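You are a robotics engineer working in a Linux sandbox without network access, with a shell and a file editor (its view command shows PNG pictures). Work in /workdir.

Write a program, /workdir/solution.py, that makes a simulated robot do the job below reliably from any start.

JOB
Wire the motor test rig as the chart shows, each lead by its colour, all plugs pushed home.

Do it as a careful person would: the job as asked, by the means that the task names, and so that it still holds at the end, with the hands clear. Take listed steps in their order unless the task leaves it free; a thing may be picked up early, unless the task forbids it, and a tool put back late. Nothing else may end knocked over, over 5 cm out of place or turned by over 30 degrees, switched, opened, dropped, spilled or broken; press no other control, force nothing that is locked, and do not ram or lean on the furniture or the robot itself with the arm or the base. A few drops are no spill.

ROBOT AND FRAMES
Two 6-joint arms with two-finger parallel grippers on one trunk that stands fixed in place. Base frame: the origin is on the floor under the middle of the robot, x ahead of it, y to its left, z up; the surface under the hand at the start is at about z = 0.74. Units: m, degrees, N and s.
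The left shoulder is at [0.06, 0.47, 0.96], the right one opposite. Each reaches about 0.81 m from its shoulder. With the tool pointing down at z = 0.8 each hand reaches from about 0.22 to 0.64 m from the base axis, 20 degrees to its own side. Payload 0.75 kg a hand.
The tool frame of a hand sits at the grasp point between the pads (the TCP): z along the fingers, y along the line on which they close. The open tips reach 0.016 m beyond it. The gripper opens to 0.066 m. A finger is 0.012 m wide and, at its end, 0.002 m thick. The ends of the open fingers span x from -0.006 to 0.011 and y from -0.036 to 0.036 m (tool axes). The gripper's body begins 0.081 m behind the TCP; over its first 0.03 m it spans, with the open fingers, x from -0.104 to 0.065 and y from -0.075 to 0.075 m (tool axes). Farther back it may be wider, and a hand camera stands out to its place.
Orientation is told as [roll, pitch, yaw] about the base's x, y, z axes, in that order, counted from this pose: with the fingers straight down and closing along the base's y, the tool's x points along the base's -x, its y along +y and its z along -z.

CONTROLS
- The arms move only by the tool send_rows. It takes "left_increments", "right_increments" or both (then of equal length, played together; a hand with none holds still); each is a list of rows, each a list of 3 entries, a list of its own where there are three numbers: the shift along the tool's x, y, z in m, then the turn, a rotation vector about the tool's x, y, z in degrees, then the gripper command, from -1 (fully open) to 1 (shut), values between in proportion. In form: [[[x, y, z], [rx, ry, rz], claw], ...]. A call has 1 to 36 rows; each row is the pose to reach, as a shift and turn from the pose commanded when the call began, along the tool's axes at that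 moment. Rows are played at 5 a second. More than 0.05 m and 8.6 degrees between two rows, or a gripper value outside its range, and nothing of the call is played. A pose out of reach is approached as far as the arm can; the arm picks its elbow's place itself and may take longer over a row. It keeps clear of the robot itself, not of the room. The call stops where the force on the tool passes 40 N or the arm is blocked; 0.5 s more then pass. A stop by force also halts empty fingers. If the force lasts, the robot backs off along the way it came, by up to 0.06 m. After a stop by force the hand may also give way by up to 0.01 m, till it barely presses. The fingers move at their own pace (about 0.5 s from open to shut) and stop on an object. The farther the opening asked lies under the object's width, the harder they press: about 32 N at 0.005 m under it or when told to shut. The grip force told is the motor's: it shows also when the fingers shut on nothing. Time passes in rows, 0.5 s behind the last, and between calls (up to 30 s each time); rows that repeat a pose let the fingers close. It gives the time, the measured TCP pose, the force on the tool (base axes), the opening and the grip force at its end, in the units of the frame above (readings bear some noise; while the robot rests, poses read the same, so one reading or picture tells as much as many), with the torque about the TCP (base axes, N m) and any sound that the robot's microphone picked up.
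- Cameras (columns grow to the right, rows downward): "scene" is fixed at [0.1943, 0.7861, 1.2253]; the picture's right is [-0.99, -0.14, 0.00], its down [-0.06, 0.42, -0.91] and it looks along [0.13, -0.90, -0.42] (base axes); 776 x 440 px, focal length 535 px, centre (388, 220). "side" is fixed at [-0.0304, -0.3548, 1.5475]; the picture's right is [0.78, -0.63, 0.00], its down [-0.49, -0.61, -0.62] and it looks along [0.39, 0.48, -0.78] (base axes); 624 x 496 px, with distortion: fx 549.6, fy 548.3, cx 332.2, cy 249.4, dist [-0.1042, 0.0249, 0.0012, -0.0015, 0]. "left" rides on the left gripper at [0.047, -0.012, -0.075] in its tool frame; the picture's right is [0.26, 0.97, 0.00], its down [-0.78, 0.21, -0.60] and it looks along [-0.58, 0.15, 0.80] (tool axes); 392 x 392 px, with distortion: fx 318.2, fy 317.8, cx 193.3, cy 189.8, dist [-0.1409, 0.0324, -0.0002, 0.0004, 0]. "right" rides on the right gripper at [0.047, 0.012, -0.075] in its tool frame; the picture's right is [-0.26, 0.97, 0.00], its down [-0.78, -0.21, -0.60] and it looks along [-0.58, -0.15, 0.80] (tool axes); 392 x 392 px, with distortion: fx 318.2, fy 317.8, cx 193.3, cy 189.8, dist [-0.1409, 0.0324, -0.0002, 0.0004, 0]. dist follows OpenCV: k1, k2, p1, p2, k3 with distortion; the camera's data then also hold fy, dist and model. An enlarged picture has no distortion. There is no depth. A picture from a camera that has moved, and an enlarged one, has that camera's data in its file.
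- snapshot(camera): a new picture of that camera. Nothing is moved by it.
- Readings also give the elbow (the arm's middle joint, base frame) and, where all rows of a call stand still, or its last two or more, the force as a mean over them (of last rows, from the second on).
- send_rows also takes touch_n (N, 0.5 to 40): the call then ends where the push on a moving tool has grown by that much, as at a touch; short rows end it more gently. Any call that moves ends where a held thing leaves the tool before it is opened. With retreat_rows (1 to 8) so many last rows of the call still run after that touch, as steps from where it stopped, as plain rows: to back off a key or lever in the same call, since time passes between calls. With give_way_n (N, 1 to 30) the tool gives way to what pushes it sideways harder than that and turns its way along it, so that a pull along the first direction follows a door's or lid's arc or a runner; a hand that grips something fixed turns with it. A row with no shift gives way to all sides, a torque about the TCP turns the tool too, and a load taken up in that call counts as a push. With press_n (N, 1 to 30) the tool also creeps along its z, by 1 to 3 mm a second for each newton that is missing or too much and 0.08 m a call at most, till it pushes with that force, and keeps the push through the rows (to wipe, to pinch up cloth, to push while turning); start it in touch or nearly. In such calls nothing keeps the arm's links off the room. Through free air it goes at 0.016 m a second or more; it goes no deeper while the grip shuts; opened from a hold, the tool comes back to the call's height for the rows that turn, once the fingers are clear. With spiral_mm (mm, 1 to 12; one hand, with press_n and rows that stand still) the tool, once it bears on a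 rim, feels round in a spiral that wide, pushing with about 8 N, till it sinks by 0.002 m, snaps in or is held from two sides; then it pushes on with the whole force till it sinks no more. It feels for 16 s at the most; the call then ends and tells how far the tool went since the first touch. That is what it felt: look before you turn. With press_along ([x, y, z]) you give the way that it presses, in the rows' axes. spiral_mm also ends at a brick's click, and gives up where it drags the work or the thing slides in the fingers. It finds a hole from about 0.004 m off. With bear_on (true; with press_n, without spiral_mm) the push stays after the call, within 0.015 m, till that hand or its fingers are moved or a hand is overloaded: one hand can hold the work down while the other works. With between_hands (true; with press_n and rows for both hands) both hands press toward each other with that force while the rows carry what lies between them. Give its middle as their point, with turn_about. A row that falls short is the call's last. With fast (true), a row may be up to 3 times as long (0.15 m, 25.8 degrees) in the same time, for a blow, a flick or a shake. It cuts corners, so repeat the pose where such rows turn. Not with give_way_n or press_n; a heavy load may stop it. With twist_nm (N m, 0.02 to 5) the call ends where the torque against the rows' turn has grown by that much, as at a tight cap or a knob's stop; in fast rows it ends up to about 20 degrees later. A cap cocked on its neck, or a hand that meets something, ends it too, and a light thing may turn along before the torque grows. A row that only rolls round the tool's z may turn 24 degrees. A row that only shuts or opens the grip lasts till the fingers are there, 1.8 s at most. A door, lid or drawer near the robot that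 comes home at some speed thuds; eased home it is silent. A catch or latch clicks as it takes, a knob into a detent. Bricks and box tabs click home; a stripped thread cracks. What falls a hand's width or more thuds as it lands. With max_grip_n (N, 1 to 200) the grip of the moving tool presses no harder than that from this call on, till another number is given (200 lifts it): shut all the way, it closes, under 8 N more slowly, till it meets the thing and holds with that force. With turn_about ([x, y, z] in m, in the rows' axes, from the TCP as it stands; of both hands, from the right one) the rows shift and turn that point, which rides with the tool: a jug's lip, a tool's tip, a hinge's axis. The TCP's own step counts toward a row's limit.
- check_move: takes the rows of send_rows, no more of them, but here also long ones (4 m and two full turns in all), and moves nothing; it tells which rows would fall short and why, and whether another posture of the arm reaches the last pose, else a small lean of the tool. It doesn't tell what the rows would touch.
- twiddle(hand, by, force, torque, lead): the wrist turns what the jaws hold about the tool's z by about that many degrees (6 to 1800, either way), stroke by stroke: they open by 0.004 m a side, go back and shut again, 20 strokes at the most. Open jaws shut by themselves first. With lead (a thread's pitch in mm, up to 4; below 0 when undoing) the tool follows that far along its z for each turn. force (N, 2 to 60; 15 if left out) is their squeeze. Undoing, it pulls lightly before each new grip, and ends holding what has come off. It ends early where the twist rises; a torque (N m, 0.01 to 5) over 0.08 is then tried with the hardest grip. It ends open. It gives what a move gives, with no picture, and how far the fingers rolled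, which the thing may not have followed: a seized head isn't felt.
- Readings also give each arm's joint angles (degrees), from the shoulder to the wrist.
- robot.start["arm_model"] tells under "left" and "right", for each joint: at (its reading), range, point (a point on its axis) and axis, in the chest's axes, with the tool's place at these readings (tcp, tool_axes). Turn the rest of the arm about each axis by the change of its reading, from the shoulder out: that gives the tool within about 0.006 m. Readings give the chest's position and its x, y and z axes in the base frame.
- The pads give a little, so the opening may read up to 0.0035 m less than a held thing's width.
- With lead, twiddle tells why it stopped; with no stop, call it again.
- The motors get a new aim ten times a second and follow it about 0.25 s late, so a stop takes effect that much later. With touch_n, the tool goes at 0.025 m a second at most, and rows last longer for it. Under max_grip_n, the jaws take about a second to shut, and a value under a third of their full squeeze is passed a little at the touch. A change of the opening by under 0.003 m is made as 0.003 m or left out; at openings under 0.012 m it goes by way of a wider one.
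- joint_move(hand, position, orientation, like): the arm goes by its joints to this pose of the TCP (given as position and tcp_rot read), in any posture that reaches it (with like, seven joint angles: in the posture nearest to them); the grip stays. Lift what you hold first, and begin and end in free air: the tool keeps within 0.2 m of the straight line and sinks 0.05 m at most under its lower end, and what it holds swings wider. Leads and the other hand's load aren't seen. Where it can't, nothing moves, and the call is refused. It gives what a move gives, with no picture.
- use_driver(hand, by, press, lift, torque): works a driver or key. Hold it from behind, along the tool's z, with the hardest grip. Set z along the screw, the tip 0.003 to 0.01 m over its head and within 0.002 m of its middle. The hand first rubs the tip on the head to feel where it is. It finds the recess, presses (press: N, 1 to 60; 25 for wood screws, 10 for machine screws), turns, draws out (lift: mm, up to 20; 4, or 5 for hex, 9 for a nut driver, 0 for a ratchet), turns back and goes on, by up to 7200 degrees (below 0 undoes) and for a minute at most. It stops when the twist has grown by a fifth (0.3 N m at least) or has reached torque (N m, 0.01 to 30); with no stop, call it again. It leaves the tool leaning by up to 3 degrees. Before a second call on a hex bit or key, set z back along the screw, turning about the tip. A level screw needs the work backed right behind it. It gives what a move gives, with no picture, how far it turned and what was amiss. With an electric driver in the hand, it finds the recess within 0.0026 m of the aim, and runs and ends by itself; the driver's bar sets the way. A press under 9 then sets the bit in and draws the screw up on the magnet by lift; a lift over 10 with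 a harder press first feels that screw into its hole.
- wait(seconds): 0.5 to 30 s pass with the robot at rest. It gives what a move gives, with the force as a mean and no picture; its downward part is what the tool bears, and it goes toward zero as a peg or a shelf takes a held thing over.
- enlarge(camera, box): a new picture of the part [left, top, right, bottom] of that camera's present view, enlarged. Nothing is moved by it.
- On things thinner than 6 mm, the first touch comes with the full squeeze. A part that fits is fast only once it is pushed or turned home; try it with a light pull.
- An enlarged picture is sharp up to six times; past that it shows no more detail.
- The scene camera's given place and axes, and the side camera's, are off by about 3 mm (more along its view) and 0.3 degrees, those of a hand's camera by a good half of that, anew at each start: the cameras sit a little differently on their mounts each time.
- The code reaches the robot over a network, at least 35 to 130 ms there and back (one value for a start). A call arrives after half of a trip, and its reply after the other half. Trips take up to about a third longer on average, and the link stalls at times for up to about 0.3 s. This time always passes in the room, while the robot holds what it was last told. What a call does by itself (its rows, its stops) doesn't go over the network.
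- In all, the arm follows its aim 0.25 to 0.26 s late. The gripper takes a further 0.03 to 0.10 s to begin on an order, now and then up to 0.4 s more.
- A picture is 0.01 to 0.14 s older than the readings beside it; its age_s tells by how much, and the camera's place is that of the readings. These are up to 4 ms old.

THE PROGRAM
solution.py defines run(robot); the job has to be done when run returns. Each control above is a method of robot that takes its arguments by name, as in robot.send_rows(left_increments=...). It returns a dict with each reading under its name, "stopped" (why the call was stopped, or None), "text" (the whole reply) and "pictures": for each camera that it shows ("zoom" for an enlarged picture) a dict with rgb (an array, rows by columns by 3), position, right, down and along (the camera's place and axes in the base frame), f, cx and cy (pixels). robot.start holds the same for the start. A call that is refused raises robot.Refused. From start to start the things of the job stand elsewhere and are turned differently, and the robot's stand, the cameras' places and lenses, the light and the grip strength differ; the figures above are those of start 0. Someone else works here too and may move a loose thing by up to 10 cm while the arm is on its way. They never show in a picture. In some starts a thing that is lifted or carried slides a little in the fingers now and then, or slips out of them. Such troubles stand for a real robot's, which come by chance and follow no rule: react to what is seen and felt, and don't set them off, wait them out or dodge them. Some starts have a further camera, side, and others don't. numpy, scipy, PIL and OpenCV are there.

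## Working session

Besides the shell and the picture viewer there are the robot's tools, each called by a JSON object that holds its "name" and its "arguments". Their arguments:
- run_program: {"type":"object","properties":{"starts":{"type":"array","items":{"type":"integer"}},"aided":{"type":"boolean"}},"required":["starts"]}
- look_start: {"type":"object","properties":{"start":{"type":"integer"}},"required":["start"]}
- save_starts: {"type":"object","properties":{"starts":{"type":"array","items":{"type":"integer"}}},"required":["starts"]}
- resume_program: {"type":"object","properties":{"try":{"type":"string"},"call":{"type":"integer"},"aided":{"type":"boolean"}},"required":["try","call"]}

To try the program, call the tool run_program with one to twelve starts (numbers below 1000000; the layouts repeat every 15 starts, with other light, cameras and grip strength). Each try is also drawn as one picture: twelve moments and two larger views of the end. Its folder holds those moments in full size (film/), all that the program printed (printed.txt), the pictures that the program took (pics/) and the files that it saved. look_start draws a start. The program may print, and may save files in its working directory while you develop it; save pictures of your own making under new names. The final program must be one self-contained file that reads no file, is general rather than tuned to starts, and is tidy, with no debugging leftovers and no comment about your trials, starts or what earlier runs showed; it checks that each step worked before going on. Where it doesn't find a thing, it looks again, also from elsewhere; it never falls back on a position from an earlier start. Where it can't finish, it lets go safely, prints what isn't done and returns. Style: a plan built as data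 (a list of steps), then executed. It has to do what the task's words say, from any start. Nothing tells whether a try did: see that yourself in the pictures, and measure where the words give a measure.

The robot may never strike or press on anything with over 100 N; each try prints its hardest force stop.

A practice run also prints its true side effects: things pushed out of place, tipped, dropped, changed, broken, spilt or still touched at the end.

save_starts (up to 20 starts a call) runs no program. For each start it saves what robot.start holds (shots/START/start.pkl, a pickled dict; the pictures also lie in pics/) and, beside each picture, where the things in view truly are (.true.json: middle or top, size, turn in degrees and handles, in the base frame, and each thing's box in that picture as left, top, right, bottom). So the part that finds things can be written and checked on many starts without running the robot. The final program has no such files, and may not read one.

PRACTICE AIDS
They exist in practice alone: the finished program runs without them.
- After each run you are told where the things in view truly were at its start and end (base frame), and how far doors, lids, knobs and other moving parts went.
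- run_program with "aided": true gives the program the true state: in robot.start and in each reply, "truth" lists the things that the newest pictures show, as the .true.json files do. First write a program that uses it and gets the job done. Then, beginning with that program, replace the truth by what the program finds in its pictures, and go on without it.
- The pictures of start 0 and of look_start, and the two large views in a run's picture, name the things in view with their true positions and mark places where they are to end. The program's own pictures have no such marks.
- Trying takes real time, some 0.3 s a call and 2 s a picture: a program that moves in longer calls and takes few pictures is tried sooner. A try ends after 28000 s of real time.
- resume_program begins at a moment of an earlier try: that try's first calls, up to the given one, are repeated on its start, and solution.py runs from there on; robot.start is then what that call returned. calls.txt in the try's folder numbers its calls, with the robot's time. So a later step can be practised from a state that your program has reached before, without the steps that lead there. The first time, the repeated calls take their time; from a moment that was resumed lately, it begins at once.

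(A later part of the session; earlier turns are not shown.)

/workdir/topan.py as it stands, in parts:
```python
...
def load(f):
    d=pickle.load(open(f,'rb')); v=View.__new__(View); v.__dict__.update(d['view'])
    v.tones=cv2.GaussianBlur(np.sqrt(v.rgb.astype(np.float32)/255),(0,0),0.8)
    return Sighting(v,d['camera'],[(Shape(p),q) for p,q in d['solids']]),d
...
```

```bash
cd /workdir && cat src/g_job.py src/z_dev.py brief.sh
```

```text
# ---------------------------------------------------------------- the job

STATIONS = (0.27, 0.15, 0.04, -0.04, -0.15, -0.27)      # the y from which the table is scanned
LEG = 0.125                                             # from the back of a plug to the middle of its lead
COLOUR_FOR = {name: colour for colour, names in CHART.items() for name in names}


def parking_pose(arm):
    return level(0.24, 0.38 * arm.side, 0.97) @ leaning(5 * DEG)


class Job:
    """The steps that a plan is made of."""

    def __init__(self, robot):
        self.robot, self.arms = robot, [Arm(robot, "left"), Arm(robot, "right")]
        self.bench, self.hands, self.busy, self.last_seen, self.home = None, [], None, {}, set()

    def use(self, hand):
        """Park the hand that has been at work, unless it is this one."""
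        if self.busy not in (None, hand):
            self.busy.arm.set_opening(WIDEST, at_once=False)
            self.busy.arm.follow([self.bench.rig @ raised(self.busy.pose, 0.14), parking_pose(self.busy.arm)], 0.04)
        self.busy = hand
        return hand

    def hand_for(self, *goals):
        return self.use(max(self.hands, key=lambda hand: min(hand.ease(*goals), 5 * DEG) + 1e-3 * (hand is self.busy)))

    def park(self):
        self.use(None)

    def find_rig(self):
        for arm in self.arms:
            arm.follow([parking_pose(arm)], 0.04)
            arm.find_mount()
        cameras = [name for name in ("scene", "side") if name in self.robot.start["pictures"]]
        row, agreement = find_row([View(self.robot.snapshot(camera=name)["pictures"][name]) for name in cameras])
        log("row", row, agreement)  # dev
        self.bench = Bench(self.arms, row)
        self.hands = [Hand(arm, self.bench) for arm in self.arms]
        _T["bench"] = self.bench  # dev

    def calibrate(self, side):
        """Let a hand look at the boxes from several places, to learn the errors of its arm's readings."""
        hand, own, good = self.use(self.hands[side < 0]), 1 - side, 0
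        for index, back, y, z, tilt, yaw in ((own, 0.14, 0, 0.13, 25, 0), (own, 0.09, -0.02, 0.07, 30, 0),
                                             (1, 0.15, 0.09, 0.12, 30, -10), (1, 0.11, 0.04, 0.07, 33, 0)):
            goal = self.bench.box(index) @ level(-back, y * side, z, yaw * side * DEG) @ leaning(tilt * DEG)
            while hand.ease(goal) < 0 and goal[1, 3] * side < 0.2 and index == 1:
                goal = level(0, 0.02 * side, 0) @ goal
            hand.go(goal, stride=0.035)
            hand.look(tries=12, needed=0.62 if good else 0.75)
            good += hand.sighted
        if good < 2:
            raise Failed("the %s hand does not see the boxes" % hand.arm.name)

    def scan(self, top, y, x=-0.17):
        goal = level(x, np.clip(y, -0.33, 0.33), 0.17) @ leaning(-10 * DEG)
        hand = self.hand_for(goal)
        hand.arm.set_opening(WIDEST, at_once=False)
        hand.travel(goal)
        top.add(hand.look())
        save_top(top)  # dev

    def survey(self):
        top = TopView()
        for y in STATIONS[::-1]:
            self.scan(top, y)
        self.last_seen = {colour: [pose for pose, score in top.plugs(colour, 2)] for colour in CHART}

    def find_loose(self, colour):
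        """The plugs of a colour that lie on the table, from left to right, and the map that shows them."""
        count, top, found = len(set(CHART[colour]) - self.bench.filled), TopView(), []
        near = np.mean([pose[1, 3] for pose in self.last_seen[colour] or map(self.bench.socket, CHART[colour])])
        for place in [(near,)] + [(y, x) for x in (-0.17, -0.24) for y in sorted(STATIONS, key=lambda y: abs(y - near))]:
            self.scan(top, *place)
            found = top.plugs(colour, count)
            if sum(score > 0.75 for _, score in found) == count:
                break
        plugs = sorted([pose for pose, score in found if score > 0.5], key=lambda pose: -pose[1, 3])
        if not plugs:
            raise Failed("no loose %s plug is to be seen" % colour)
        self.last_seen[colour] = plugs
        return plugs, top

    def choose_grip(self, plug, top, goal, tilts):
        """The hand and grip that best take a plug to a goal, or None if there is none."""
        options = []
        for tilt in tilts:
            for along in (-0.003, -0.008, 0.002):
                grip = grip_pose(tilt * DEG, along)
                room = min(self.bench.room(drawn_back(plug @ grip, back), OPENING) for back in (0, 0.02, 0.04, HOVER))
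                clutter = sum(top.share(CHART, plug, along - 0.006, along + 0.006, side * 0.01, side * 0.015)
                              for side in (-1, 1))
                if room > 0.001:
                    options.append((grip, 10 * clutter + 500 * abs(along + 0.003) + 0.3 * abs(tilt - 30)
                                    + max(0, 5 - room * 1000)))
        best, merit = None, -np.inf
        for grip, cost in sorted(options, key=lambda pair: pair[1]):
            for hand in self.hands if 10 - cost > merit else ():
                ease = hand.ease(plug @ grip, drawn_back(plug @ grip, HOVER), goal @ grip, goal @ level(-0.05, 0, 0) @ grip)
                if ease > -3 * DEG and min(ease / DEG, 10) - cost > merit:
                    best, merit = (hand, grip), min(ease / DEG, 10) - cost
        log("choose", best and ("%.1f" % merit, best[0].arm.name, "tilt %.0f" % (np.arcsin(best[1][0, 2]) / DEG), mm(carried(best[1], FINGER_TIP))), len(options))  # dev
        return best

    def choose_way(self, hand, plug, grip, colour, top):
        """Where to come down and where to lift the plug, so that no other lead gets between the fingers or onto it."""
        rise = np.arange(0.004, 0.037, 0.004)[:, None] * -grip[:3, 2] / -grip[2, 2]
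        shaft = (lattice((-0.009, -0.016, 0), (0.009, 0.016, 0), 0.003)[:, None] + carried(grip, FINGER_TIP) + rise).reshape(-1, 3)
        column = lattice((0.0, -0.008, 0.008), (PLUG_TIP + 0.003, 0.008, 0.032), 0.004)

        def risks(points, shifts):
            return top.risk(colour, carried(plug, points + np.c_[shifts, np.zeros(len(shifts))][:, None]))

        if max(risks(shaft, [(0, 0)])[0], risks(column, [(0, 0)])[0]) < 0.35:
            return Way(grip)
        for y, x in ((0.07, -0.19), (-0.05, -0.12)):
            self.scan(top, plug[1, 3] + y, x)
        shifts = np.array([(-x, y) for x in (0, 0.015, 0.03, 0.045, 0.06, 0.08) for y in (0, -0.015, 0.015, -0.03, 0.03)
                           if x > 0.02 or not y])
        costs = np.maximum(risks(shaft, shifts), 0.2) + np.abs(shifts) @ (2, 6)
        for x, y in shifts[costs.argsort()]:
            tool = plug @ level(x, y, 0) @ grip
            if not (x or y) or (hand.ease(tool) > -4 * DEG and self.bench.room(tool, OPENING) > 0.002):
                break
        exits = np.array([(x - extra, y) for extra in (0, 0.012, 0.024, 0.036, 0.05)])
        leaving = exits[(np.maximum(risks(column, exits), 0.2) - 3 * exits[:, 0]).argmin()]
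        log("way", x, y, leaving, "risks", risks(shaft, [(0, 0), (x, y)]), risks(column, exits))  # dev
        return Way(grip, (x, y), leaving)

    def pick_up(self, plug, colour, top, goal, tilts):
        """Take a plug so that it can be brought to the goal; returns the hand that has it, or None if none can."""
        choice = self.choose_grip(plug, top, goal, tilts)
        if choice is None:
            return None
        way = self.choose_way(choice[0], plug, choice[1], colour, top)
        self.use(choice[0]).take(plug, way, colour)
        return self.busy

    def bring_within_reach(self, plug, colour, name, top):
        """Lay a plug on a free spot from which it can be taken straight to its socket."""
        seat, grip = self.bench.seat(name), grip_pose(30 * DEG)
        spots = [level(x, y + shift, PLUG_HALF, yaw * DEG) for x in (-0.1, -0.13, -0.16) for shift in (0, -0.025, 0.025)
                 for y in (plug[1, 3], inv(self.bench.rig)[1, 3], seat[1, 3]) for yaw in (0, -45, 45)]
        for spot in sorted(spots, key=lambda spot: 3 * top.share(CHART.keys() - {colour}, spot, -0.03, 0.03, -0.02, 0.02)
                           + abs(yaw_of(spot)) / 4 + norm(gap(plug, spot)[:3])):
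            if max(hand.ease(spot @ grip, seat @ grip) for hand in self.hands) > 3 * DEG:
                hand = self.pick_up(plug, colour, top, spot, (30, 20, 10, 0, 40))
                if hand:
                    log("relay to", mm(spot[:3, 3]), yaw_of(spot) / DEG)  # dev
                    hand.carry(raised(spot, 0.04))
                    hand.lay_down(spot)
                    self.last_seen[colour] = [spot]
                    return
        raise Failed("the %s plug lies where no hand can take it" % colour)

    def connect(self, colour, name):
        """Put one of a lead's plugs into a socket: of two loose ones, that on the socket's side."""
        log("=== connect", colour, name)  # dev
        end, seat = CHART[colour].index(name), self.bench.seat(name)
        for _ in range(3):
            plugs, top = self.find_loose(colour)
            plug = plugs.pop(-end)
            hand = self.pick_up(plug, colour, top, seat, (30, 25, 35, 20, 40, 45))
            if hand:
                break
            self.bring_within_reach(plug, colour, name, top)
        else:
            raise Failed("the %s plug cannot be brought to %s" % (colour, name))
        side, via_y = 1 - 2 * end, None
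        if plugs and plug[0, 3] < -0.08:
            via_y = side * max(side * seat[1, 3], side * plugs[0][1, 3] + 0.12)
            if hand.ease(level(BEHIND, via_y, CARRY_HEIGHT) @ inv(hand.held)) < 0:
                via_y = None
        hand.carry(hand.before(name, 0.026), via_y)
        hand.insert(name)
        self.bench.filled.add(name)
        if plugs:
            self.last_seen[colour] = [level(0, np.clip(plugs[0][1, 3], seat[1, 3] - 0.18, seat[1, 3] + 0.18), 0)]
        hand.let_go()

    def inspect(self, name):
        """Look whether a socket's plug is there and home, and push it again if it sticks out."""
        self.home.discard(name)
        for tilt in (30, 20, 40):
            goal = drawn_back(self.bench.seat(name) @ grip_pose(tilt * DEG), HOVER)
            hand = self.hand_for(goal)
            hand.arm.set_opening(OPENING, at_once=False)
            hand.travel(goal)
            plug = hand.seated(name)
            if plug is not None:
                break
        else:
            self.bench.filled.discard(name)
            return
        if (inv(self.bench.seat(name)) @ plug)[0, 3] < -0.0025:
            hand.push_again(name, plug)
            raise Failed("the plug in %s is not home" % name)
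        self.home.add(name)

    def recover(self):
        """Lay down what the working hand holds, and draw the hand back."""
        hand = self.busy
        if hand is None:
            return
        try:
            if hand.held is not None:
                hand.move_plug(level(-0.02, 0, 0) @ hand.pose @ hand.held, stride=0.008)
                hand.carry(raised(hand.lifted_from, 0.04))
                hand.lay_down(hand.lifted_from)
        except Failed:
            pass
        try:
            if hand.held is not None or hand.pose[2, 3] < 0.07:
                hand.let_go()
        except Failed:
            pass

    def wiring_order(self):
        """The sockets in an order in which finished leads cover the fewest loose plugs."""
        ys = {name: self.bench.socket(name)[1, 3] for name in SOCKETS}

        def cover(colour, plug):
            left, right = (ys[name] for name in CHART[colour])
            vertex = (-0.05 - np.sqrt(LEG ** 2 - ((left - right) / 2) ** 2), (left + right) / 2)
            corners = np.array([(0, left), (-0.05, left), vertex, (-0.05, right), (0, right)], np.float32)
            inside = cv2.pointPolygonTest(corners, tuple(plug[:2, 3]), True)
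            return ramp(abs(inside), 0.035, 0.01) + 0.3 * (inside > 0)

        def strain(colour, end):
            plugs = sorted(pose[1, 3] for pose in self.last_seen[colour])
            spread = (1 - 2 * end) * (ys[CHART[colour][end]] - plugs[-end]) if plugs else 0
            return max(3 * (0.13 - spread), spread - 0.13)

        order = min(permutations(CHART), key=lambda order: sum(
            cover(first, plug) for first, later in combinations(order, 2) for plug in self.last_seen[later]))
        return [CHART[colour][end] for colour in order for end in sorted((0, 1), key=lambda end: strain(colour, end))]


def execute(job, plan):
    """Run the steps in turn, each up to three times; tells whether all worked."""
    worked = True
    for step, *arguments in plan:
        for _ in range(3):
            try:
                step(job, *arguments)
                break
            except Failed as trouble:
                log("FAILED", step.__name__, arguments, trouble)  # dev
                job.recover()
        else:
            worked = False
    return worked


def run(robot):
    job = Job(robot)
    execute(job, [(Job.find_rig,), (Job.calibrate, 1), (Job.calibrate, -1), (Job.survey,)])
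    order = job.wiring_order()
    log("plan", order)  # dev
    for _ in range(3):
        plan = [(Job.connect, COLOUR_FOR[name], name) for name in order if name not in job.bench.filled]
        execute(job, plan + [(Job.inspect, name) for name in list(SOCKETS)[::-1]])
        if job.home == set(SOCKETS):
            break
    execute(job, [(Job.park,)])
    for name in SOCKETS:
        if name not in job.home:
            print("Not done: no %s plug is home in %s." % (COLOUR_FOR[name], name))


# ======== development hooks (not part of the final program)
import os, pickle, sys, time, traceback
np.set_printoptions(precision=4, suppress=True, linewidth=170)
_LOG = []
_T = {"t": 0.0, "calls": 0}
def log(*a):
    with open("dev.txt", "a") as f:
        print("[%3d %5.0fs]" % (_T["calls"], _T["t"]), *a, file=f)
def mm(v): return np.round(np.asarray(v) * 1e3, 1)
def six(v): return "%s mm %s deg" % (mm(v[:3]), np.round(np.degrees(v[3:]), 1))
class _Spy:
    def __init__(self, robot): self._r = robot; self.start = robot.start; self.truth = robot.start.get("truth")
    def __getattr__(self, name):
        def call(**k):
            o = getattr(self._r, name)(**k)
            _T["calls"] += 1; _T["t"] = o.get("time") or _T["t"]
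            if o.get("truth"): self.truth = _T["truth"] = o["truth"]
            _LOG.append((name, k, {a: b for a, b in o.items() if a not in ("pictures", "text")}))
            if o.get("stopped"): log("STOP", o["stopped"])
            extra = [l for l in o["text"].split("\n") if not l.startswith(("time", "left_", "right_", "chest", "taken", "left joints", "right joints")) and "f, cx and cy" not in l and l != o.get("stopped")]
            if extra: log("TEXT", extra)
            return o
        return call
def truth_plugs(colour=None):
    t = _T.get("truth") or []
    t = t["things"] if isinstance(t, dict) else t
    return [inv(_T["bench"].rig) @ level(*a["centre"], (a["yaw"] + 90) * DEG) @ level(-0.003, 0, 0) for a in t
            if "banana" in a["name"] and (colour is None or a["name"].startswith(colour))]
def truth_gap(pose, colour=None):
    T = truth_plugs(colour)
    if not T: return ""
    g = min((gap(t, pose) for t in T), key=lambda g: norm(g[:3]))
    return "TRUE%s %.0f" % (np.round(g[:3] * 1e3).astype(int), g[5] / DEG)
def save_top(top):
    os.makedirs("tops", exist_ok=True)
    cls = sum(top.maps[c][..., None] * np.array(k) for c, k in dict(red=(0, 0, 255), yellow=(0, 255, 255), blue=(255, 80, 0), black=(255, 255, 255)).items()).clip(0, 255).astype(np.uint8)
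    cls[sum(l.seen for l in top.layers) == 0] = 60
    cv2.imwrite("tops/%03d.png" % _T["calls"], np.ascontiguousarray(cls.transpose(1, 0, 2)[::-1, ::-1]))
    v, cam, solids = top.layers[-1].sighting
    pickle.dump(dict(view={k: x for k, x in vars(v).items() if k != "tones"}, camera=cam, solids=[(s.points, p) for s, p in solids], n=len(top.layers),
                     truth={c: truth_plugs(c) for c in CHART}, filled=set(_T["bench"].filled), rig=_T["bench"].rig), open("tops/%03d.pkl" % _T["calls"], "wb"))
_fit = fit
_N = [0]
def overlay(view, shapes, poses, screens=(), margin=0.001):
    im = cv2.resize(view.rgb[..., ::-1], None, fx=2, fy=2, interpolation=cv2.INTER_CUBIC)
    for shape, pose in zip(shapes, poses):
        p, _ = view.outline(shape, pose, 5)
        if len(p):
            p = carried(pose, p); uv = view.project(p); h = hidden(p, screens, margin)
            for u, hh in zip(uv[view.shows(uv)], h[view.shows(uv)]):
                cv2.circle(im, tuple(np.round(u * 2 + .5).astype(int)), 1, (0, 255, 0) if hh else (255, 0, 255), -1)
    return im
_best_fit = best_fit
def best_fit(view, shapes, poses_of, mean, covariance, screens, tries):
    r = _best_fit(view, shapes, poses_of, mean, covariance, screens, tries)
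    if sys._getframe(2).f_code.co_name == "plugs": return r
    _N[0] += 1
    kind = "box" if len(shapes) > 5 else "plug"
    os.makedirs("fits", exist_ok=True)
    name = "fits/%03d_%03d_%s" % (_T["calls"], _N[0], kind)
    cv2.imwrite(name + ".jpg", overlay(view, shapes, poses_of(r.state), screens, 0.0008), [cv2.IMWRITE_JPEG_QUALITY, 70])
    log("   fit", name[5:], "%.2f of %d" % (share_found(r), r.counts.sum()), ("%s/%s" % (r.support.astype(int), r.counts.astype(int))) if kind == "plug" else "")
    return r
_run = run
def run(robot):
    try:
        _run(_Spy(robot))
    except Exception:
        log(traceback.format_exc()); print(traceback.format_exc()[-600:])
    finally:
        pickle.dump(dict(start={a: b for a, b in robot.start.items()}, log=_LOG), open("log.pkl", "wb"))
#!/bin/bash
# compact story of a run
for r in "$@"; do echo "##### $r"; grep -E "plan|===|FAILED|STOP|TEXT|way |relay|Trace|choose" $r/dev.txt | grep -v "heard: snap" | sed -e 's/array//g; s/  */ /g' | cut -c1-150; done
```

```bash
cd /workdir && ./brief.sh runs/014_start13 && sed -n '/\[20[0-9] /,/\[37[0-9] /p' runs/014_start13/dev.txt | grep -v "   fit" | cut -c1-190 | head -150
```

```text
##### runs/014_start13
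[ 37 52s] plan ['OUT A', 'M 1', 'M 2', 'OUT B', '0 V', 'IN -', 'IN +', '+12 V']
[ 37 52s] === connect yellow OUT A
[ 40 66s] choose ('-4.8', 'right', 'tilt 20', ([-3. , 0. , -2.3])) 18
[ 70 111s] === connect yellow M 1
[ 99 181s] choose ('8.5', 'right', 'tilt 30', ([-3. , 0. , -1.5])) 18
[104 192s] way -0.03 0.0 [-0.03 0. ] risks [0.5113 0.1317] [0. 0. 0. 0. 0.]
[137 236s] === connect blue M 2
[139 238s] choose ('4.7', 'right', 'tilt 30', ([-3. , 0. , -1.5])) 18
[169 281s] === connect blue OUT B
[171 284s] choose ('7.0', 'right', 'tilt 20', ([-3. , 0. , -2.3])) 18
[201 326s] === connect black 0 V
[224 371s] choose ('7.0', 'left', 'tilt 20', ([-3. , 0. , -2.3])) 18
[226 382s] TEXT ["left hand out of reach, approached as far as the arm can: row 18 (row 18: the arm would meet the robot's body; short by 0.014 m and 
[227 383s] TEXT ["left hand out of reach, approached as far as the arm can: row 2 (row 2: the arm would meet the robot's body; short by 0.012 m and 3.
[228 384s] TEXT ["left hand out of reach, approached as far as the arm can: row 1 (row 1: the arm would meet the robot's body; short by 0.017 m and 4.
[228 384s] FAILED connect ['black', '0 V'] the left arm does not get there
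[228 384s] === connect black 0 V
[259 469s] choose None 18
[259 469s] choose ('-8.1', 'left', 'tilt 0', ([-3., 0., -4.])) 15
[260 479s] TEXT ["left hand out of reach, approached as far as the arm can: row 17 (row 17: the arm would meet the robot's body; short by 0.006 m and 
[261 481s] TEXT ["left hand out of reach, approached as far as the arm can: row 4 (row 4: the arm would meet the robot's body; short by 0.006 m and 3.
[262 482s] TEXT ["left hand out of reach, approached as far as the arm can: row 1 (row 1: the arm would meet the robot's body; short by 0.006 m and 4.
[262 482s] FAILED connect ['black', '0 V'] the left arm does not get there
[262 482s] === connect black 0 V
[293 564s] choose None 18
[293 564s] choose ('-7.6', 'left', 'tilt 0', ([-3., 0., -4.])) 15
[294 573s] TEXT ["left hand out of reach, approached as far as the arm can: row 17 (row 17: the arm would meet the robot's body; short by 0.004 m and 
[295 574s] TEXT ["left hand out of reach, approached as far as the arm can: row 3 (row 3: the arm would meet the robot's body; short by 0.005 m and 3.
[296 575s] TEXT ["left hand out of reach, approached as far as the arm can: row 1 (row 1: the arm would meet the robot's body; short by 0.008 m and 4.
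[296 575s] FAILED connect ['black', '0 V'] the left arm does not get there
[296 575s] === connect black IN -
[327 662s] choose ('1.6', 'right', 'tilt 35', ([-3. , 0. , -1.1])) 18
[332 675s] way -0.03 0.0 [-0.054 0. ] risks [1. 0.] [0.7132 0.781 0. 0. 0. ]
[345 694s] TEXT ["right hand out of reach, approached as far as the arm can: row 6 (row 6: the arm would meet the robot's body; short by 0.009 m and 0
[348 698s] TEXT ["right hand out of reach, approached as far as the arm can: row 2 (row 2: the arm can't take that pose from this posture; short by 0.
[369 732s] === connect red IN +
[372 738s] choose ('10.0', 'left', 'tilt 30', ([-3. , 0. , -1.5])) 18
[402 781s] === connect red +12 V
[404 784s] choose ('10.0', 'left', 'tilt 30', ([-3. , 0. , -1.5])) 18
[408 789s] way 0.0 0.0 [0. 0.] risks [0. 0.] [0.1457 0.0972 0. 0. 0. ]
[470 866s] === connect black 0 V
[507 954s] choose None 18
[507 954s] choose ('-7.6', 'left', 'tilt 0', ([-3., 0., -4.])) 15
[509 966s] TEXT ["left hand out of reach, approached as far as the arm can: row 18 (row 18: the arm would meet the robot's body; short by 0.004 m and 
[510 967s] TEXT ["left hand out of reach, approached as far as the arm can: row 2 (row 2: the arm would meet the robot's body; short by 0.003 m and 1.
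[511 968s] TEXT ["left hand out of reach, approached as far as the arm can: row 1 (row 1: the arm would meet the robot's body; short by 0.013 m and 5.
[511 968s] FAILED connect ['black', '0 V'] the left arm does not get there
[511 968s] === connect black 0 V
[543 1035s] choose None 18
[543 1035s] choose ('-7.9', 'left', 'tilt 0', ([-3., 0., -4.])) 15
[545 1046s] TEXT ["left hand out of reach, approached as far as the arm can: row 18 (row 18: the arm would meet the robot's body; short by 0.003 m and
[546 1048s] TEXT ["left hand out of reach, approached as far as the arm can: row 2 (row 2: the arm would meet the robot's body; short by 0.004 m and 2
[547 1048s] TEXT ["left hand out of reach, approached as far as the arm can: row 1 (row 1: the arm would meet the robot's body; short by 0.013 m and 5
[547 1048s] FAILED connect ['black', '0 V'] the left arm does not get there
[547 1048s] === connect black 0 V
[579 1119s] choose None 18
[579 1119s] choose ('-10.9', 'left', 'tilt 0', ([-3., 0., -4.])) 15
[581 1130s] TEXT ["left hand out of reach, approached as far as the arm can: row 19 (row 19: the arm would meet the robot's body; short by 0.005 m and
[582 1131s] TEXT ["left hand out of reach, approached as far as the arm can: row 2 (row 2: the arm would meet the robot's body; short by 0.006 m and 2
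[583 1132s] TEXT ["left hand out of reach, approached as far as the arm can: row 1 (row 1: the arm would meet the robot's body; short by 0.009 m and 3
[583 1132s] FAILED connect ['black', '0 V'] the left arm does not get there
[615 1170s] === connect black 0 V
[646 1237s] choose ('3.4', 'left', 'tilt 25', ([-8. , 0. , -1.9])) 18
[651 1251s] FAILED connect ['black', '0 V'] the black plug is not where it was seen
[651 1251s] === connect black 0 V
[683 1326s] choose ('-12.3', 'left', 'tilt 20', ([-3. , 0. , -2.3])) 18
[685 1337s] TEXT ["left hand out of reach, approached as far as the arm can: row 18 (row 18: the arm would meet the robot's body; short by 0.005 m and
[686 1338s] TEXT ["left hand out of reach, approached as far as the arm can: row 3 (row 3: the arm would meet the robot's body; short by 0.005 m and 2
[687 1339s] TEXT ["left hand out of reach, approached as far as the arm can: row 1 (row 1: the arm would meet the robot's body; short by 0.009 m and 3
[687 1339s] FAILED connect ['black', '0 V'] the left arm does not get there
[687 1339s] === connect black 0 V
[718 1407s] choose None 18
[718 1407s] choose ('-7.3', 'left', 'tilt 0', ([-3., 0., -4.])) 15
[720 1418s] TEXT ["left hand out of reach, approached as far as the arm can: row 19 (row 19: the arm would meet the robot's body; short by 0.011 m and
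[721 1419s] TEXT ["left hand out of reach, approached as far as the arm can: row 2 (row 2: the arm would meet the robot's body; short by 0.007 m and 2
[722 1420s] TEXT ["left hand out of reach, approached as far as the arm can: row 1 (row 1: the arm would meet the robot's body; short by 0.009 m and 3
[722 1420s] FAILED connect ['black', '0 V'] the left arm does not get there
[201   326s]    go right [-36.3 -65.3 104.7] miss [ 1.  -1.1  3.3] mm [ 0.2 -0.4 -0.1] deg [ 49.  32.  89. -19.  50.  56.] [ 2.2  2.4 -0.5]
[201   326s] === connect black 0 V
[202   329s]    go right [-170.    57.9  170. ] miss [ 1.2  3.8 -7.3] mm [-0.1  0.9 -0.7] deg [61. 40. 58.  7. 88. 55.] [-3.1 -3.8 -0.1]
[203   330s]    go right [-170.    57.9  170. ] miss [-0.4 -0.4 -0.1] mm [-0.  -0.1 -0.1] deg [61. 42. 56.  8. 88. 55.] [-2.9 -4.2 -0.7]
[204   330s]    cand black [-151.5 -102. ] 44 blob 0.91 [ 0.   -0.15] TRUE[-12  -5  -5] -174
[205   332s]    go right [-170.   40.  170.] miss [-0.8 -1.4  9.1] mm [ 0.5 -0.2  0.6] deg [60. 39. 63.  7. 84. 55.] [2.2 3.9 0.5]
[206   333s]    go right [-170.   40.  170.] miss [0.6 0.6 2.4] mm [ 0.6 -0.3  0.3] deg [60. 38. 63.  7. 85. 54.] [ 1.6  3.2 -1. ]
[207   333s]    cand black [-153. -105.] 40 blob 1.11 [ 0.   -0.15  0.   -0.15] TRUE[-14  -8  -5] -178
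[207   333s]    cand black [-181.5 -130.5] -136 blob 0.44 [] TRUE[-42 -34  -5] 6
[209   340s]    go left [-170.  150.  170.] miss [-3.1 -7.8  3. ] mm [-0.8 -0.1 -0.2] deg [56. 25. 85.  3. 75. 51.] [-1.6  3.5 -0.6]
[210   341s]    go left [-170.  150.  170.] miss [-0.  -1.6  5.5] mm [-0.8 -0.3 -0.3] deg [57. 26. 84.  4. 75. 52.] [-1.   3.3 -0.5]
[211   341s]    cand black [-153. -105.] 40 blob 1.11 [ 0.   -0.15  0.   -0.15] TRUE[-14  -8  -5] -178
[211   341s]    cand black [-181.5 -130.5] -136 blob 0.44 [] TRUE[-43 -34  -5] 6
[213   347s]    go right [-170.  -40.  170.] miss [-0.7  6.6  2.5] mm [ 0.7 -0.2 -0.4] deg [54. 24. 87.  7. 76. 47.] [-1.3 -2.8  0. ]
[214   347s]    cand black [-150.  -103.5] 36 blob 1.04 [ 0.   -0.15  0.71  0.51] TRUE[-4 -2 -5] -179
[214   347s]    cand black [-187.5 -199.5] -132 blob 0.51 [0.26 0.22] TRUE[ -50 -103   -5] 10
[214   347s]    cand black [-201.  -139.5] -148 blob 0.50 [0.22 0.22] TRUE[-62 -44  -5] 173
[214   347s]    cand black [-220.5 -159. ] -140 blob 0.47 [0.29 0.19] TRUE[-79 -63  -5] 4
[214   347s]    cand black [-229.5 -178.5] -124 blob 0.42 [0.25 0.1 ] TRUE[-91 -83  -5] 18
[215   351s]    go right [-170. -150.  170.] miss [ 1.1 -1.6  1.6] mm [0.3 0.1 0.4] deg [ 45.  10. 108.   6.  70.  38.] [ 2.6  1.5 -0.5]
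[216   351s]    cand black [-147. -102.] 36 blob 1.01 [ 0.   -0.15  0.78  0.49  0.86  0.63] TRUE[-4 -2 -5] -179
[216   351s]    cand black [-186. -207.] -120 blob 0.50 [ 0.   -0.15  0.45  0.44] TRUE[ -46 -106   -5] 21
[216   351s]    cand black [-205.5 -217.5] -140 blob 0.47 [0.38 0.33] TRUE[ -63 -117   -5] 2
[216   351s]    cand black [-220.5 -160.5] -140 blob 0.43 [0.25 0.21 0.43 0.43] TRUE[-80 -63  -5] -178
[216   351s]    cand black [-192.  -133.5] -148 blob 0.40 [0.27 0.31 0.37 0.28] TRUE[-54 -38  -5] -4
[218   358s]    go left [-170.  270.  170.] miss [-1.6 -3.1 -0.6] mm [-0.5 -0.  -0.2] deg [ 46.   9. 108.   3.  68.  40.] [-1.3  3.4 -0.5]
[219   358s]    cand black [-147. -102.] 36 blob 1.01 [ 0.   -0.15  0.78  0.49  0.86  0.63] TRUE[-4 -2 -5] -179
[219   358s]    cand black [-243.  375.] -176 blob 0.54 [0.43 0.36] TRUE[-105  469   -6] -36
[219   358s]    cand black [-94.5 381. ] 176 blob 0.54 [ 0.   -0.15] TRUE[ 44 478  -5] -42
[219   358s]    cand black [ 25.5 378. ] -4 blob 0.52 [0.35 0.24] TRUE[163 477  -5] 141
[219   358s]    cand black [-186. -207.] -120 blob 0.50 [ 0.   -0.15  0.45  0.44] TRUE[ -46 -106   -5] 21
[221   365s]    go right [-170. -270.  170.] miss [ 5.   2.  -0.3] mm [ 0.3 -0.2 -0. ] deg [ 28.  -3. 125.   4.  68.  22.] [-2.2 -1.1  0.1]
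[222   365s]    cand black [-147. -102.] 36 blob 1.01 [ 0.   -0.15  0.78  0.49  0.86  0.63] TRUE[-4 -2 -5] -179
[222   365s]    cand black [-243.  375.] -176 blob 0.54 [0.43 0.36] TRUE[-105  469   -6] -36
[222   365s]    cand black [-94.5 381. ] 176 blob 0.54 [ 0.   -0.15] TRUE[ 44 478  -5] -42
[222   365s]    cand black [ 25.5 378. ] -4 blob 0.52 [0.35 0.24] TRUE[163 477  -5] 141
[222   365s]    cand black [-187.5 -208.5] -120 blob 0.45 [ 0.   -0.15  0.43  0.18  0.28  0.3 ] TRUE[ -51 -109   -5] 20
[223   371s]    go right [-240.   40.  170.] miss [-2.9  1.3  3.1] mm [ 0.7  0.3 -0.4] deg [66. 31. 75.  8. 79. 60.] [-1.9 -2.8 -0.4]
[224   371s]    cand black [-271.5   97.5] -96 blob 1.11 [0.47 0.25] TRUE[-133  197   -5] 50
[224   371s]    cand black [-147. -102.] 36 blob 1.02 [ 0.   -0.15  0.78  0.49  0.86  0.63] TRUE[-4 -2 -5] -179
[224   371s]    cand black [-274.5   18. ] -104 blob 0.87 [0.46 0.24] TRUE[-133  113   -5] 43
[224   371s]    cand black [-243.  375.] -176 blob 0.54 [0.43 0.36] TRUE[-105  469   -6] -36
[224   371s]    cand black [-94.5 381. ] 176 blob 0.54 [ 0.   -0.15] TRUE[ 44 478  -5] -42
[224   371s] choose ('7.0', 'left', 'tilt 20', array([-3. ,  0. , -2.3])) 18
[226   382s] TEXT ["left hand out of reach, approached as far as the arm can: row 18 (row 18: the arm would meet the robot's body; short by 0.014 m and 4.0 degrees)"]
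[226   382s]    go left [-270.5  127.    77.1] miss [-10.5 -66.  -34.2] mm [ -3.5  -3.  -18.9] deg [ 67.   7. 127.   5.  29. -16.] [-1.2  1.5 -0.1]
[227   383s] TEXT ["left hand out of reach, approached as far as the arm can: row 2 (row 2: the arm would meet the robot's body; short by 0.012 m and 3.0 degrees)"]
[227   383s]    go left [-270.5  127.    77.1] miss [ -9.1 -42.6 -23.8] mm [ -1.9  -1.6 -12.2] deg [ 68.  11. 124.   7.  26. -24.] [-0.7  2.1  0.5]
[228   384s] TEXT ["left hand out of reach, approached as far as the arm can: row 1 (row 1: the arm would meet the robot's body; short by 0.017 m and 4.0 degrees)"]
[228   384s]    go left [-270.5  127.    77.1] miss [ -9.1 -42.4 -23.8] mm [ -1.9  -1.6 -12.2] deg [ 68.  11. 124.   7.  26. -24.] [-1.   2.2  0.2]
[228   384s] FAILED connect ['black', '0 V'] the left arm does not get there
[228   384s] === connect black 0 V
[230   391s]    go right [-170.   -98.7  170. ] miss [0.8 7.5 0. ] mm [ 0.8 -0.4 -0.1] deg [ 49.  16. 100.   6.  73.  42.] [-0.1 -1.9  0.6]
[231   391s]    cand black [-144.  -100.5] 36 blob 0.90 [0.93 0.55] TRUE[-3 -3 -5] 179
[231   391s]    cand black [-201.  -214.5] -136 blob 0.51 [0.36 0.3 ] TRUE[ -61 -115   -5] 6
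[231   391s]    cand black [-234.  -178.5] -132 blob 0.43 [0.18 0.2 ] TRUE[-95 -78  -5] -168
[231   391s]    cand black [-204. -144.] -148 blob 0.42 [0.33 0.27] TRUE[-62 -48  -5] -4
[231   391s]    cand black [-154.5 -160.5] 52 blob 0.40 [0.55 0.33] TRUE[-39 -51  -2] -178
[232   395s]    go right [-170. -150.  170.] miss [-1.5 -2.5  2.2] mm [ 0.1 -0.2  0.2] deg [ 45.  11. 108.   6.  70.  37.] [ 1.8  1.4 -0.1]
[233   395s]    cand black [-145.5 -100.5] 40 blob 0.87 [0.83 0.49 0.92 0.62] TRUE[-4 -1 -5] -178
[233   395s]    cand black [-187.5 -208.5] -120 blob 0.50 [0.3  0.35 0.38 0.42] TRUE[ -48 -108   -5] -160
[233   395s]    cand black [-202.5 -216. ] -136 blob 0.50 [0.4  0.22 0.3  0.16] TRUE[ -63 -116   -5] 5
[233   395s]    cand black [-205.5 -145.5] 52 blob 0.43 [0.16 0.31 0.28 0.31] TRUE[-67 -49  -5] 14
[233   395s]    cand black [ -15. -177.] 92 blob 0.41 [] TRUE[102 -68  -2] -140
[234   400s]    go right [-170.  -40.  170.] miss [-1.3  3.7 -2.8] mm [-0.1  0.1 -0. ] deg [54. 23. 87.  7. 76. 47.] [-1.5 -2.8 -0.8]
[235   400s]    cand black [-145.5 -100.5] 40 blob 0.88 [0.83 0.49 0.92 0.62 0.65 0.46] TRUE[-4 -1 -5] -178
[235   400s]    cand black [-187.5 -208.5] -120 blob 0.50 [0.3  0.35 0.38 0.42] TRUE[ -48 -108   -5] -160
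[235   400s]    cand black [-202.5 -216. ] -136 blob 0.50 [0.4  0.22 0.3  0.16] TRUE[ -63 -116   -5] 5
[235   400s]    cand black [ -15. -180.] 96 blob 0.47 [] TRUE[102 -71  -2] -136
[235   400s]    cand black [-201. -141.] -148 blob 0.43 [0.31 0.27 0.33 0.36 0.34 0.14] TRUE[-64 -46  -5] 174
[236   405s]    go right [-170.   40.  170.] miss [ 1.4 -1.2  0.4] mm [ 0.2  0.2 -0.3] deg [60. 38. 63.  7. 85. 54.] [-1.6 -3.5 -0.3]
[237   405s]    cand black [-147. -102.] 36 blob 0.93 [0.93 0.56 0.92 0.62 0.8  0.5 ] TRUE[-3 -3 -5] 179
[237   405s]    cand black [-187.5 -208.5] -120 blob 0.50 [0.3  0.35 0.38 0.42] TRUE[ -48 -108   -5] -160
[237   405s]    cand black [-202.5 -216. ] -136 blob 0.50 [0.4  0.22 0.3  0.16] TRUE[ -63 -116   -5] 5
[237   405s]    cand black [ -15. -180.] 96 blob 0.47 [] TRUE[102 -71  -2] -136
[237   405s]    cand black [-234.  -178.5] -132 blob 0.42 [0.18 0.2  0.   0.38] TRUE[-96 -83  -5] -170
[238   411s]    go right [-170. -270.  170.] miss [-0.5 -3.1  1.8] mm [-0.6 -0.2  0.1] deg [ 28.  -2. 124.   4.  67.  21.] [ 2.   2.2 -1. ]
[239   411s]    cand black [-147. -102.] 36 blob 0.93 [0.93 0.56 0.92 0.62 0.8  0.5 ] TRUE[-3 -3 -5] 179
[239   411s]    cand black [ -15.  -178.5] 92 blob 0.47 [] TRUE[103 -70  -2] -140
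[239   411s]    cand black [-187.5 -208.5] -120 blob 0.46 [0.3  0.35 0.38 0.42 0.42 0.28] TRUE[ -48 -108   -5] -160
[239   411s]    cand black [-204.  -217.5] -136 blob 0.43 [0.35 0.22 0.35 0.22 0.49 0.28] TRUE[ -63 -119   -5] 6
[239   411s]    cand black [-234.  -178.5] -132 blob 0.42 [0.18 0.2  0.   0.38] TRUE[-96 -83  -5] -170
[241   419s]    go left [-170.  150.  170.] miss [-5.6 -3.8 -3.9] mm [-0.1  0.6 -0.4] deg [57. 25. 84.  3. 75. 52.] [-1.7  2.7 -0.6]
[242   419s]    cand black [-147. -102.] 36 blob 0.93 [0.93 0.56 0.92 0.62 0.8  0.5 ] TRUE[-3 -2 -5] 179
[242   419s]    cand black [ -15.  -178.5] 92 blob 0.47 [] TRUE[102 -70  -2] -140
[242   419s]    cand black [-187.5 -208.5] -120 blob 0.46 [0.3  0.35 0.38 0.42 0.42 0.28] TRUE[ -48 -108   -5] -160
[242   419s]    cand black [-204.  -217.5] -136 blob 0.43 [0.35 0.22 0.35 0.22 0.49 0.28] TRUE[ -63 -119   -5] 6
[242   419s]    cand black [-234.  -178.5] -132 blob 0.42 [0.18 0.2  0.   0.38] TRUE[-96 -83  -5] -170
[243   425s]    go left [-170.  270.  170.] miss [-2.5  5.3  2.4] mm [-0.1 -0.5 -0.2] deg [ 47.  11. 107.   3.  68.  41.] [ 1.9 -1.9 -0.4]
[244   425s]    cand black [-147. -102.] 36 blob 0.93 [0.93 0.56 0.92 0.62 0.8  0.5 ] TRUE[-4 -2 -5] 179
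[244   425s]    cand black [-246.   379.5] 176 blob 0.55 [0.39 0.29] TRUE[-108  480   -5] -38
[244   425s]    cand black [-79.5 381. ] 176 blob 0.54 [ 0.   -0.15] TRUE[ 59 478  -5] -42
[244   425s]    cand black [-168.  375.] -4 blob 0.54 [0.44 0.3 ] TRUE[-26 469  -6] 142
[244   425s]    cand black [ 24.  382.5] 8 blob 0.50 [0.25 0.24] TRUE[163 480  -5] 148
[246   433s]    go right [-240. -150.  170.] miss [ 2.   4.2 -0.2] mm [ 0.4 -0.1 -0.3] deg [ 53.   1. 119.   7.  67.  44.] [-1.1 -2.  -0.5]
[247   433s]    cand black [-271.5  -63. ] -96 blob 0.90 [0.35 0.34] TRUE[-132   29   -5] 47
[247   433s]    cand black [-147. -102.] 36 blob 0.86 [0.93 0.56 0.92 0.62 0.8  0.5  0.95 0.52] TRUE[-3 -1 -5] 180
[247   433s]    cand black [-271.5 -157.5] 96 blob 0.78 [0.54 0.37] TRUE[-133  -62   -5] -123
[247   433s]    cand black [-246.   379.5] 176 blob 0.55 [0.39 0.29] TRUE[-108  480   -5] -38
[247   433s]    cand black [-79.5 381. ] 176 blob 0.54 [ 0.   -0.15] TRUE[ 59 478  -5] -42
[248   439s]    go right [-240.  -40.  170.] miss [0.6 1.1 0.2] mm [0.4 0.1 0. ] deg [62. 18. 97.  8. 71. 55.] [-0.2 -3.1 -0.3]
[249   439s]    cand black [-271.5   36. ] -96 blob 0.99 [0.48 0.33] TRUE[-133  133   -5] 51
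[249   439s]    cand black [-276.   -43.5] -108 blob 0.89 [0.37 0.23] TRUE[-135   52   -5] 36
[249   439s]    cand black [-148.5 -102. ] 40 blob 0.82 [0.76 0.55 0.9  0.61 0.69 0.48 0.86 0.57 0.58 0.51] TRUE[-4 -1 -5] -178
[249   439s]    cand black [-271.5  -60. ] -92 blob 0.66 [0.51 0.38 0.52 0.45] TRUE[-133   36   -5] 48
[249   439s]    cand black [-246.   379.5] 176 blob 0.55 [0.39 0.29] TRUE[-108  480   -5] -38
[250   445s]    go right [-240.   40.  170.] miss [-0.4 -1.1  1.7] mm [-0.   0.1 -0. ] deg [67. 31. 75.  8. 79. 60.] [-1.  -4.3 -0.7]
[251   445s]    cand black [-274.5   45. ] 100 blob 0.93 [0.28 0.36] TRUE[-133  137   -5] 62
[251   445s]    cand black [-148.5 -102. ] 40 blob 0.82 [0.76 0.55 0.9  0.61 0.69 0.48 0.86 0.57 0.58 0.51] TRUE[-4 -1 -5] -178
[251   445s]    cand black [-273.   106.5] -100 blob 0.75 [0.47 0.22] TRUE[-133  205   -5] 45
[251   445s]    cand black [-276.   -43.5] -104 blob 0.56 [0.4  0.22 0.19 0.2 ] TRUE[-134   54   -5] 43
[251   445s]    cand black [-246.   379.5] 176 blob 0.55 [0.39 0.29] TRUE[-108  480   -5] -38
[252   452s]    go right [-240. -270.  170.] miss [ 0.6 -5.8 -0.3] mm [-0.7  0.2  0.1] deg [ 36. -13. 135.   6.  66.  29.] [ 1.9  1.5 -0.1]
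[253   452s]    cand black [-274.5   45. ] 100 blob 0.93 [0.28 0.36] TRUE[-133  137   -5] 62
[253   452s]    cand black [-148.5 -102. ] 40 blob 0.82 [0.76 0.55 0.9  0.61 0.69 0.48 0.86 0.57 0.58 0.51] TRUE[-4 -1 -5] -178
[253   452s]    cand black [-273.   106.5] -100 blob 0.75 [0.47 0.22] TRUE[-133  205   -5] 45
[253   452s]    cand black [-276.   -43.5] -104 blob 0.56 [0.4  0.22 0.19 0.2 ] TRUE[-134   54   -5] 43
[253   452s]    cand black [-246.   379.5] 176 blob 0.55 [0.39 0.29] TRUE[-108  480   -5] -38
[255   462s]    go left [-240.  150.  170.] miss [-2.9 -8.5  2.6] mm [-0.9  0.   0.3] deg [64. 19. 96.  4. 70. 58.] [-1.3  4.   0.3]
[256   463s]    go left [-240.  150.  170.] miss [ 1.4 -0.7  3.5] mm [-0.8 -0.2 -0.4] deg [65. 19. 95.  5. 70. 59.] [-1.6  3.4  0.4]
[257   463s]    cand black [-273.   45.] 100 blob 0.90 [0.   0.26 0.36 0.34] TRUE[-134  141   -5] -117
[257   463s]    cand black [-276.  297.] 100 blob 0.89 [0.   0.19] TRUE[-136  396   -5] 65
[257   463s]    cand black [-148.5 -102. ] 40 blob 0.82 [0.76 0.55 0.9  0.61 0.69 0.48 0.86 0.57 0.58 0.51] TRUE[-4 -1 -5] -178
[257   463s]    cand black [-274.5  145.5] -100 blob 0.78 [0.35 0.1 ] TRUE[-140  237   -5] 42
[257   463s]    cand black [-279.   27.] -84 blob 0.68 [0.5  0.37] TRUE[-142  121   -5] 59
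[258   469s]    go left [-240.  270.  170.] miss [-1.2  3.2  2.8] mm [ 0.1 -0.   0.2] deg [ 55.   3. 118.   4.  64.  48.] [ 2.  -2.4 -0.5]
[259   469s]    cand black [-277.5  357. ] 104 blob 0.96 [0.33 0.13] TRUE[-136  450   -5] -114
[259   469s]    cand black [-273.   45.] 100 blob 0.90 [0.   0.26 0.36 0.34] TRUE[-134  141   -5] -117
[259   469s]    cand black [-148.5 -102. ] 40 blob 0.82 [0.76 0.55 0.9  0.61 0.69 0.48 0.86 0.57 0.58 0.51] TRUE[-4 -1 -5] -178
[259   469s]    cand black [-271.5  372. ] -168 blob 0.76 [0.38 0.31] TRUE[-136  468   -5] -24
[259   469s]    cand black [-274.5  144. ] -100 blob 0.75 [0.33 0.1 ] TRUE[-140  237   -5] 41
[259   469s] choose None 18
[259   469s] choose ('-8.1', 'left', 'tilt 0', array([-3.,  0., -4.])) 15
[260   479s] TEXT ["left hand out of reach, approached as far as the arm can: row 17 (row 17: the arm would meet the robot's body; short by 0.006 m and 6.0 degrees)"]
[260   479s]    go left [-275.2  352.5   79. ] miss [-13.8  27.  -32.7] mm [ 3.1 -2.2 30.5] deg [ 55.  -4. 140.   1.  43. 121.] [ 2.3 -0.4 -1.2]
[261   481s] TEXT ["left hand out of reach, approached as far as the arm can: row 4 (row 4: the arm would meet the robot's body; short by 0.006 m and 3.0 degrees)"]
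[261   481s]    go left [-275.2  352.5   79. ] miss [ -8.   15.  -19.3] mm [ 2.  -1.1 16.3] deg [ 56.  -4. 143.  -1.  39. 138.] [ 1.3 -1.7 -0.5]
[262   482s] TEXT ["left hand out of reach, approached as far as the arm can: row 1 (row 1: the arm would meet the robot's body; short by 0.006 m and 4.0 degrees)"]
[262   482s]    go left [-275.2  352.5   79. ] miss [ -7.6  14.9 -19.3] mm [ 1.9 -1.1 16.5] deg [ 56.  -4. 143.  -1.  39. 138.] [ 1.3 -0.8 -1.6]
[262   482s] FAILED connect ['black', '0 V'] the left arm does not get there
[262   482s] === connect black 0 V
[264   489s]    go right [-170.   -98.2  170. ] miss [0.5 5.1 3. ] mm [ 0.6 -0.3 -0.3] deg [ 49.  16. 100.   7.  72.  42.] [-1.6 -3.2 -0.9]
[265   489s]    cand black [-144.  -100.5] 36 blob 0.90 [0.8  0.61] TRUE[-4 -2 -5] 180
[265   489s]    cand black [-187.5 -208.5] -120 blob 0.51 [0.38 0.5 ] TRUE[ -48 -109   -5] -160
[265   489s]    cand black [-202.5 -216. ] -136 blob 0.49 [0.31 0.18] TRUE[ -62 -116   -6] 7
[265   489s]    cand black [-220.5 -160.5] -140 blob 0.43 [0.35 0.28] TRUE[-78 -65  -5] 6
[265   489s]    cand black [-193.5 -135. ] -148 blob 0.39 [0.35 0.35] TRUE[-52 -39  -5] 1
[266   493s]    go right [-170. -150.  170.] miss [-0.8 -3.2  2.9] mm [ 0.2 -0.1 -0. ] deg [ 45.  11. 108.   6.  70.  37.] [ 2.2  1.7 -0.8]
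[267   493s]    cand black [-145.5 -100.5] 40 blob 0.91 [0.83 0.63 0.92 0.58] TRUE[-4 -1 -5] -178
[267   493s]    cand black [-187.5 -208.5] -120 blob 0.50 [0.38 0.5  0.45 0.46] TRUE[ -48 -109   -5] -160
```

```bash
cd /workdir && ls runs/014_start13 runs/014_start13/film; ls runs; cat grid.py topan.py; ls -la runs/014_start13/*.png
```

```text
runs/014_start13:
calls.txt
dev.txt
film
film.png
fits
log.pkl
pics
printed.txt
solution.py
tops

runs/014_start13/film:
00_0s.png
01_42s.png
02_91s.png
03_149s.png
04_221s.png
05_341s.png
06_487s.png
07_716s.png
08_838s.png
09_1042s.png
10_1219s.png
11_1460s.png
002_start0
003_start0
004_start0
004_start15
004_start30
005_start2
005_start4
006_start1
006_start13
006_start2
007_start0
008_start0
009_start0
010_start0
011_start0
012_start10
012_start11
012_start3
012_start5
012_start6
012_start8
013_start0
014_start0
014_start12
014_start13
import sys, numpy as np, cv2
def grid(ims,out,cols=3,h=392,names=None):
    t=[]
    for i,im in enumerate(ims):
        im=cv2.resize(im,(int(im.shape[1]*h/im.shape[0]),h),interpolation=cv2.INTER_AREA if im.shape[0]>h else cv2.INTER_CUBIC).copy()
        if names: cv2.putText(im,str(names[i]),(3,16),0,0.55,(255,0,255),2)
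        t.append(im)
    rows=[np.hstack(t[i:i+cols]) for i in range(0,len(t),cols)]
    W=max(r.shape[1] for r in rows)
    cv2.imwrite(out,np.vstack([np.pad(r,((0,0),(0,W-r.shape[1]),(0,0))) for r in rows]))
if __name__=='__main__':
    out,cols,h=sys.argv[1],int(sys.argv[2]),int(sys.argv[3]); f=sys.argv[4:]
    grid([cv2.imread(a) for a in f],out,cols,h,[a.split('/')[-1][:-4] for a in f])
import builtins
builtins.log=lambda *a:None; builtins.mm=builtins.six=builtins.truth_gap=lambda *a:0
from lib import *
import pickle,sys,glob
from grid import grid
def load(f):
    d=pickle.load(open(f,'rb')); v=View.__new__(View); v.__dict__.update(d['view'])
    v.tones=cv2.GaussianBlur(np.sqrt(v.rgb.astype(np.float32)/255),(0,0),0.8)
    return Sighting(v,d['camera'],[(Shape(p),q) for p,q in d['solids']]),d
if __name__=='__main__':
    ims=[]
    for f in sys.argv[1:]:
        s,d=load(f)
        for c,T in d['truth'].items():
            for p in T:
                p=level(-.003,0,0)@p
                if p[2,3]>.015: continue
                pts=carried(inv(s.camera)@p,patch(-.012,.012,-.004,.004)+(0,0,.005)); px=s.view.project(pts)
                if not s.view.shows(px).all() or hidden(pts,s.solids,.002).any(): continue
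                rgb=np.median(s.view.sample(px[None],s.view.rgb)[0],0)
                g=np.median(s.view.sample(s.view.project(carried(inv(s.camera)@p,patch(-.02,.02,-.025,.025)))[None],s.view.rgb)[0],0)
                t=tints(rgb)-tints(g); print(f[-7:-4],c,rgb,g,'chroma %.2f hue %.0f dark %.2f'%(np.hypot(*t),np.degrees(np.arctan2(t[1],t[0])),np.log((g[1]+10)/(rgb[1]+10))))
                u,v=px.mean(0).astype(int); ims.append(cv2.resize(np.pad(s.view.rgb,((40,40),(40,40),(0,0)))[v:v+80,u:u+80,::-1],(200,200),interpolation=cv2.INTER_CUBIC))
    grid(ims,'v/a.png',8,200)
-rw-r--r-- 1 agent agent 1151495 Jan  1  1970 runs/014_start13/film.png
```

```bash
cd /workdir && python3 grid.py v/a.png 3 440 runs/014_start13/film/{00_0s,03_149s,04_221s,05_341s,07_716s,11_1460s}.png; python3 - <<'E'
import json,glob
t=json.load(open(glob.glob('/workdir/shots/13/pics/*scene.true.json')[0]))
for a in (t['things'] if isinstance(t,dict) else t): print(a['name'],a.get('centre'),a.get('yaw'))
E
```

```text
black test lead [0.265, 0.052, 0.744] None
black banana plug [0.358, 0.017, 0.746] -125.0
black banana plug [0.326, -0.025, 0.746] -125.0
red test lead [0.267, 0.117, 0.744] None
red banana plug [0.345, 0.181, 0.746] -63.0
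red banana plug [0.361, 0.133, 0.746] -64.0
yellow test lead [0.318, -0.362, 0.743] None
yellow banana plug [0.384, -0.288, 0.746] -57.0
yellow banana plug [0.412, -0.331, 0.746] -57.0
blue test lead [0.333, 0.03, 0.743] None
blue banana plug [0.428, 0.001, 0.746] -123.0
blue banana plug [0.4, -0.042, 0.746] -123.0
wiring chart [0.646, -0.089, 0.873] -89.0
blue resistor block [0.362, -0.548, 0.765] -90.0
```

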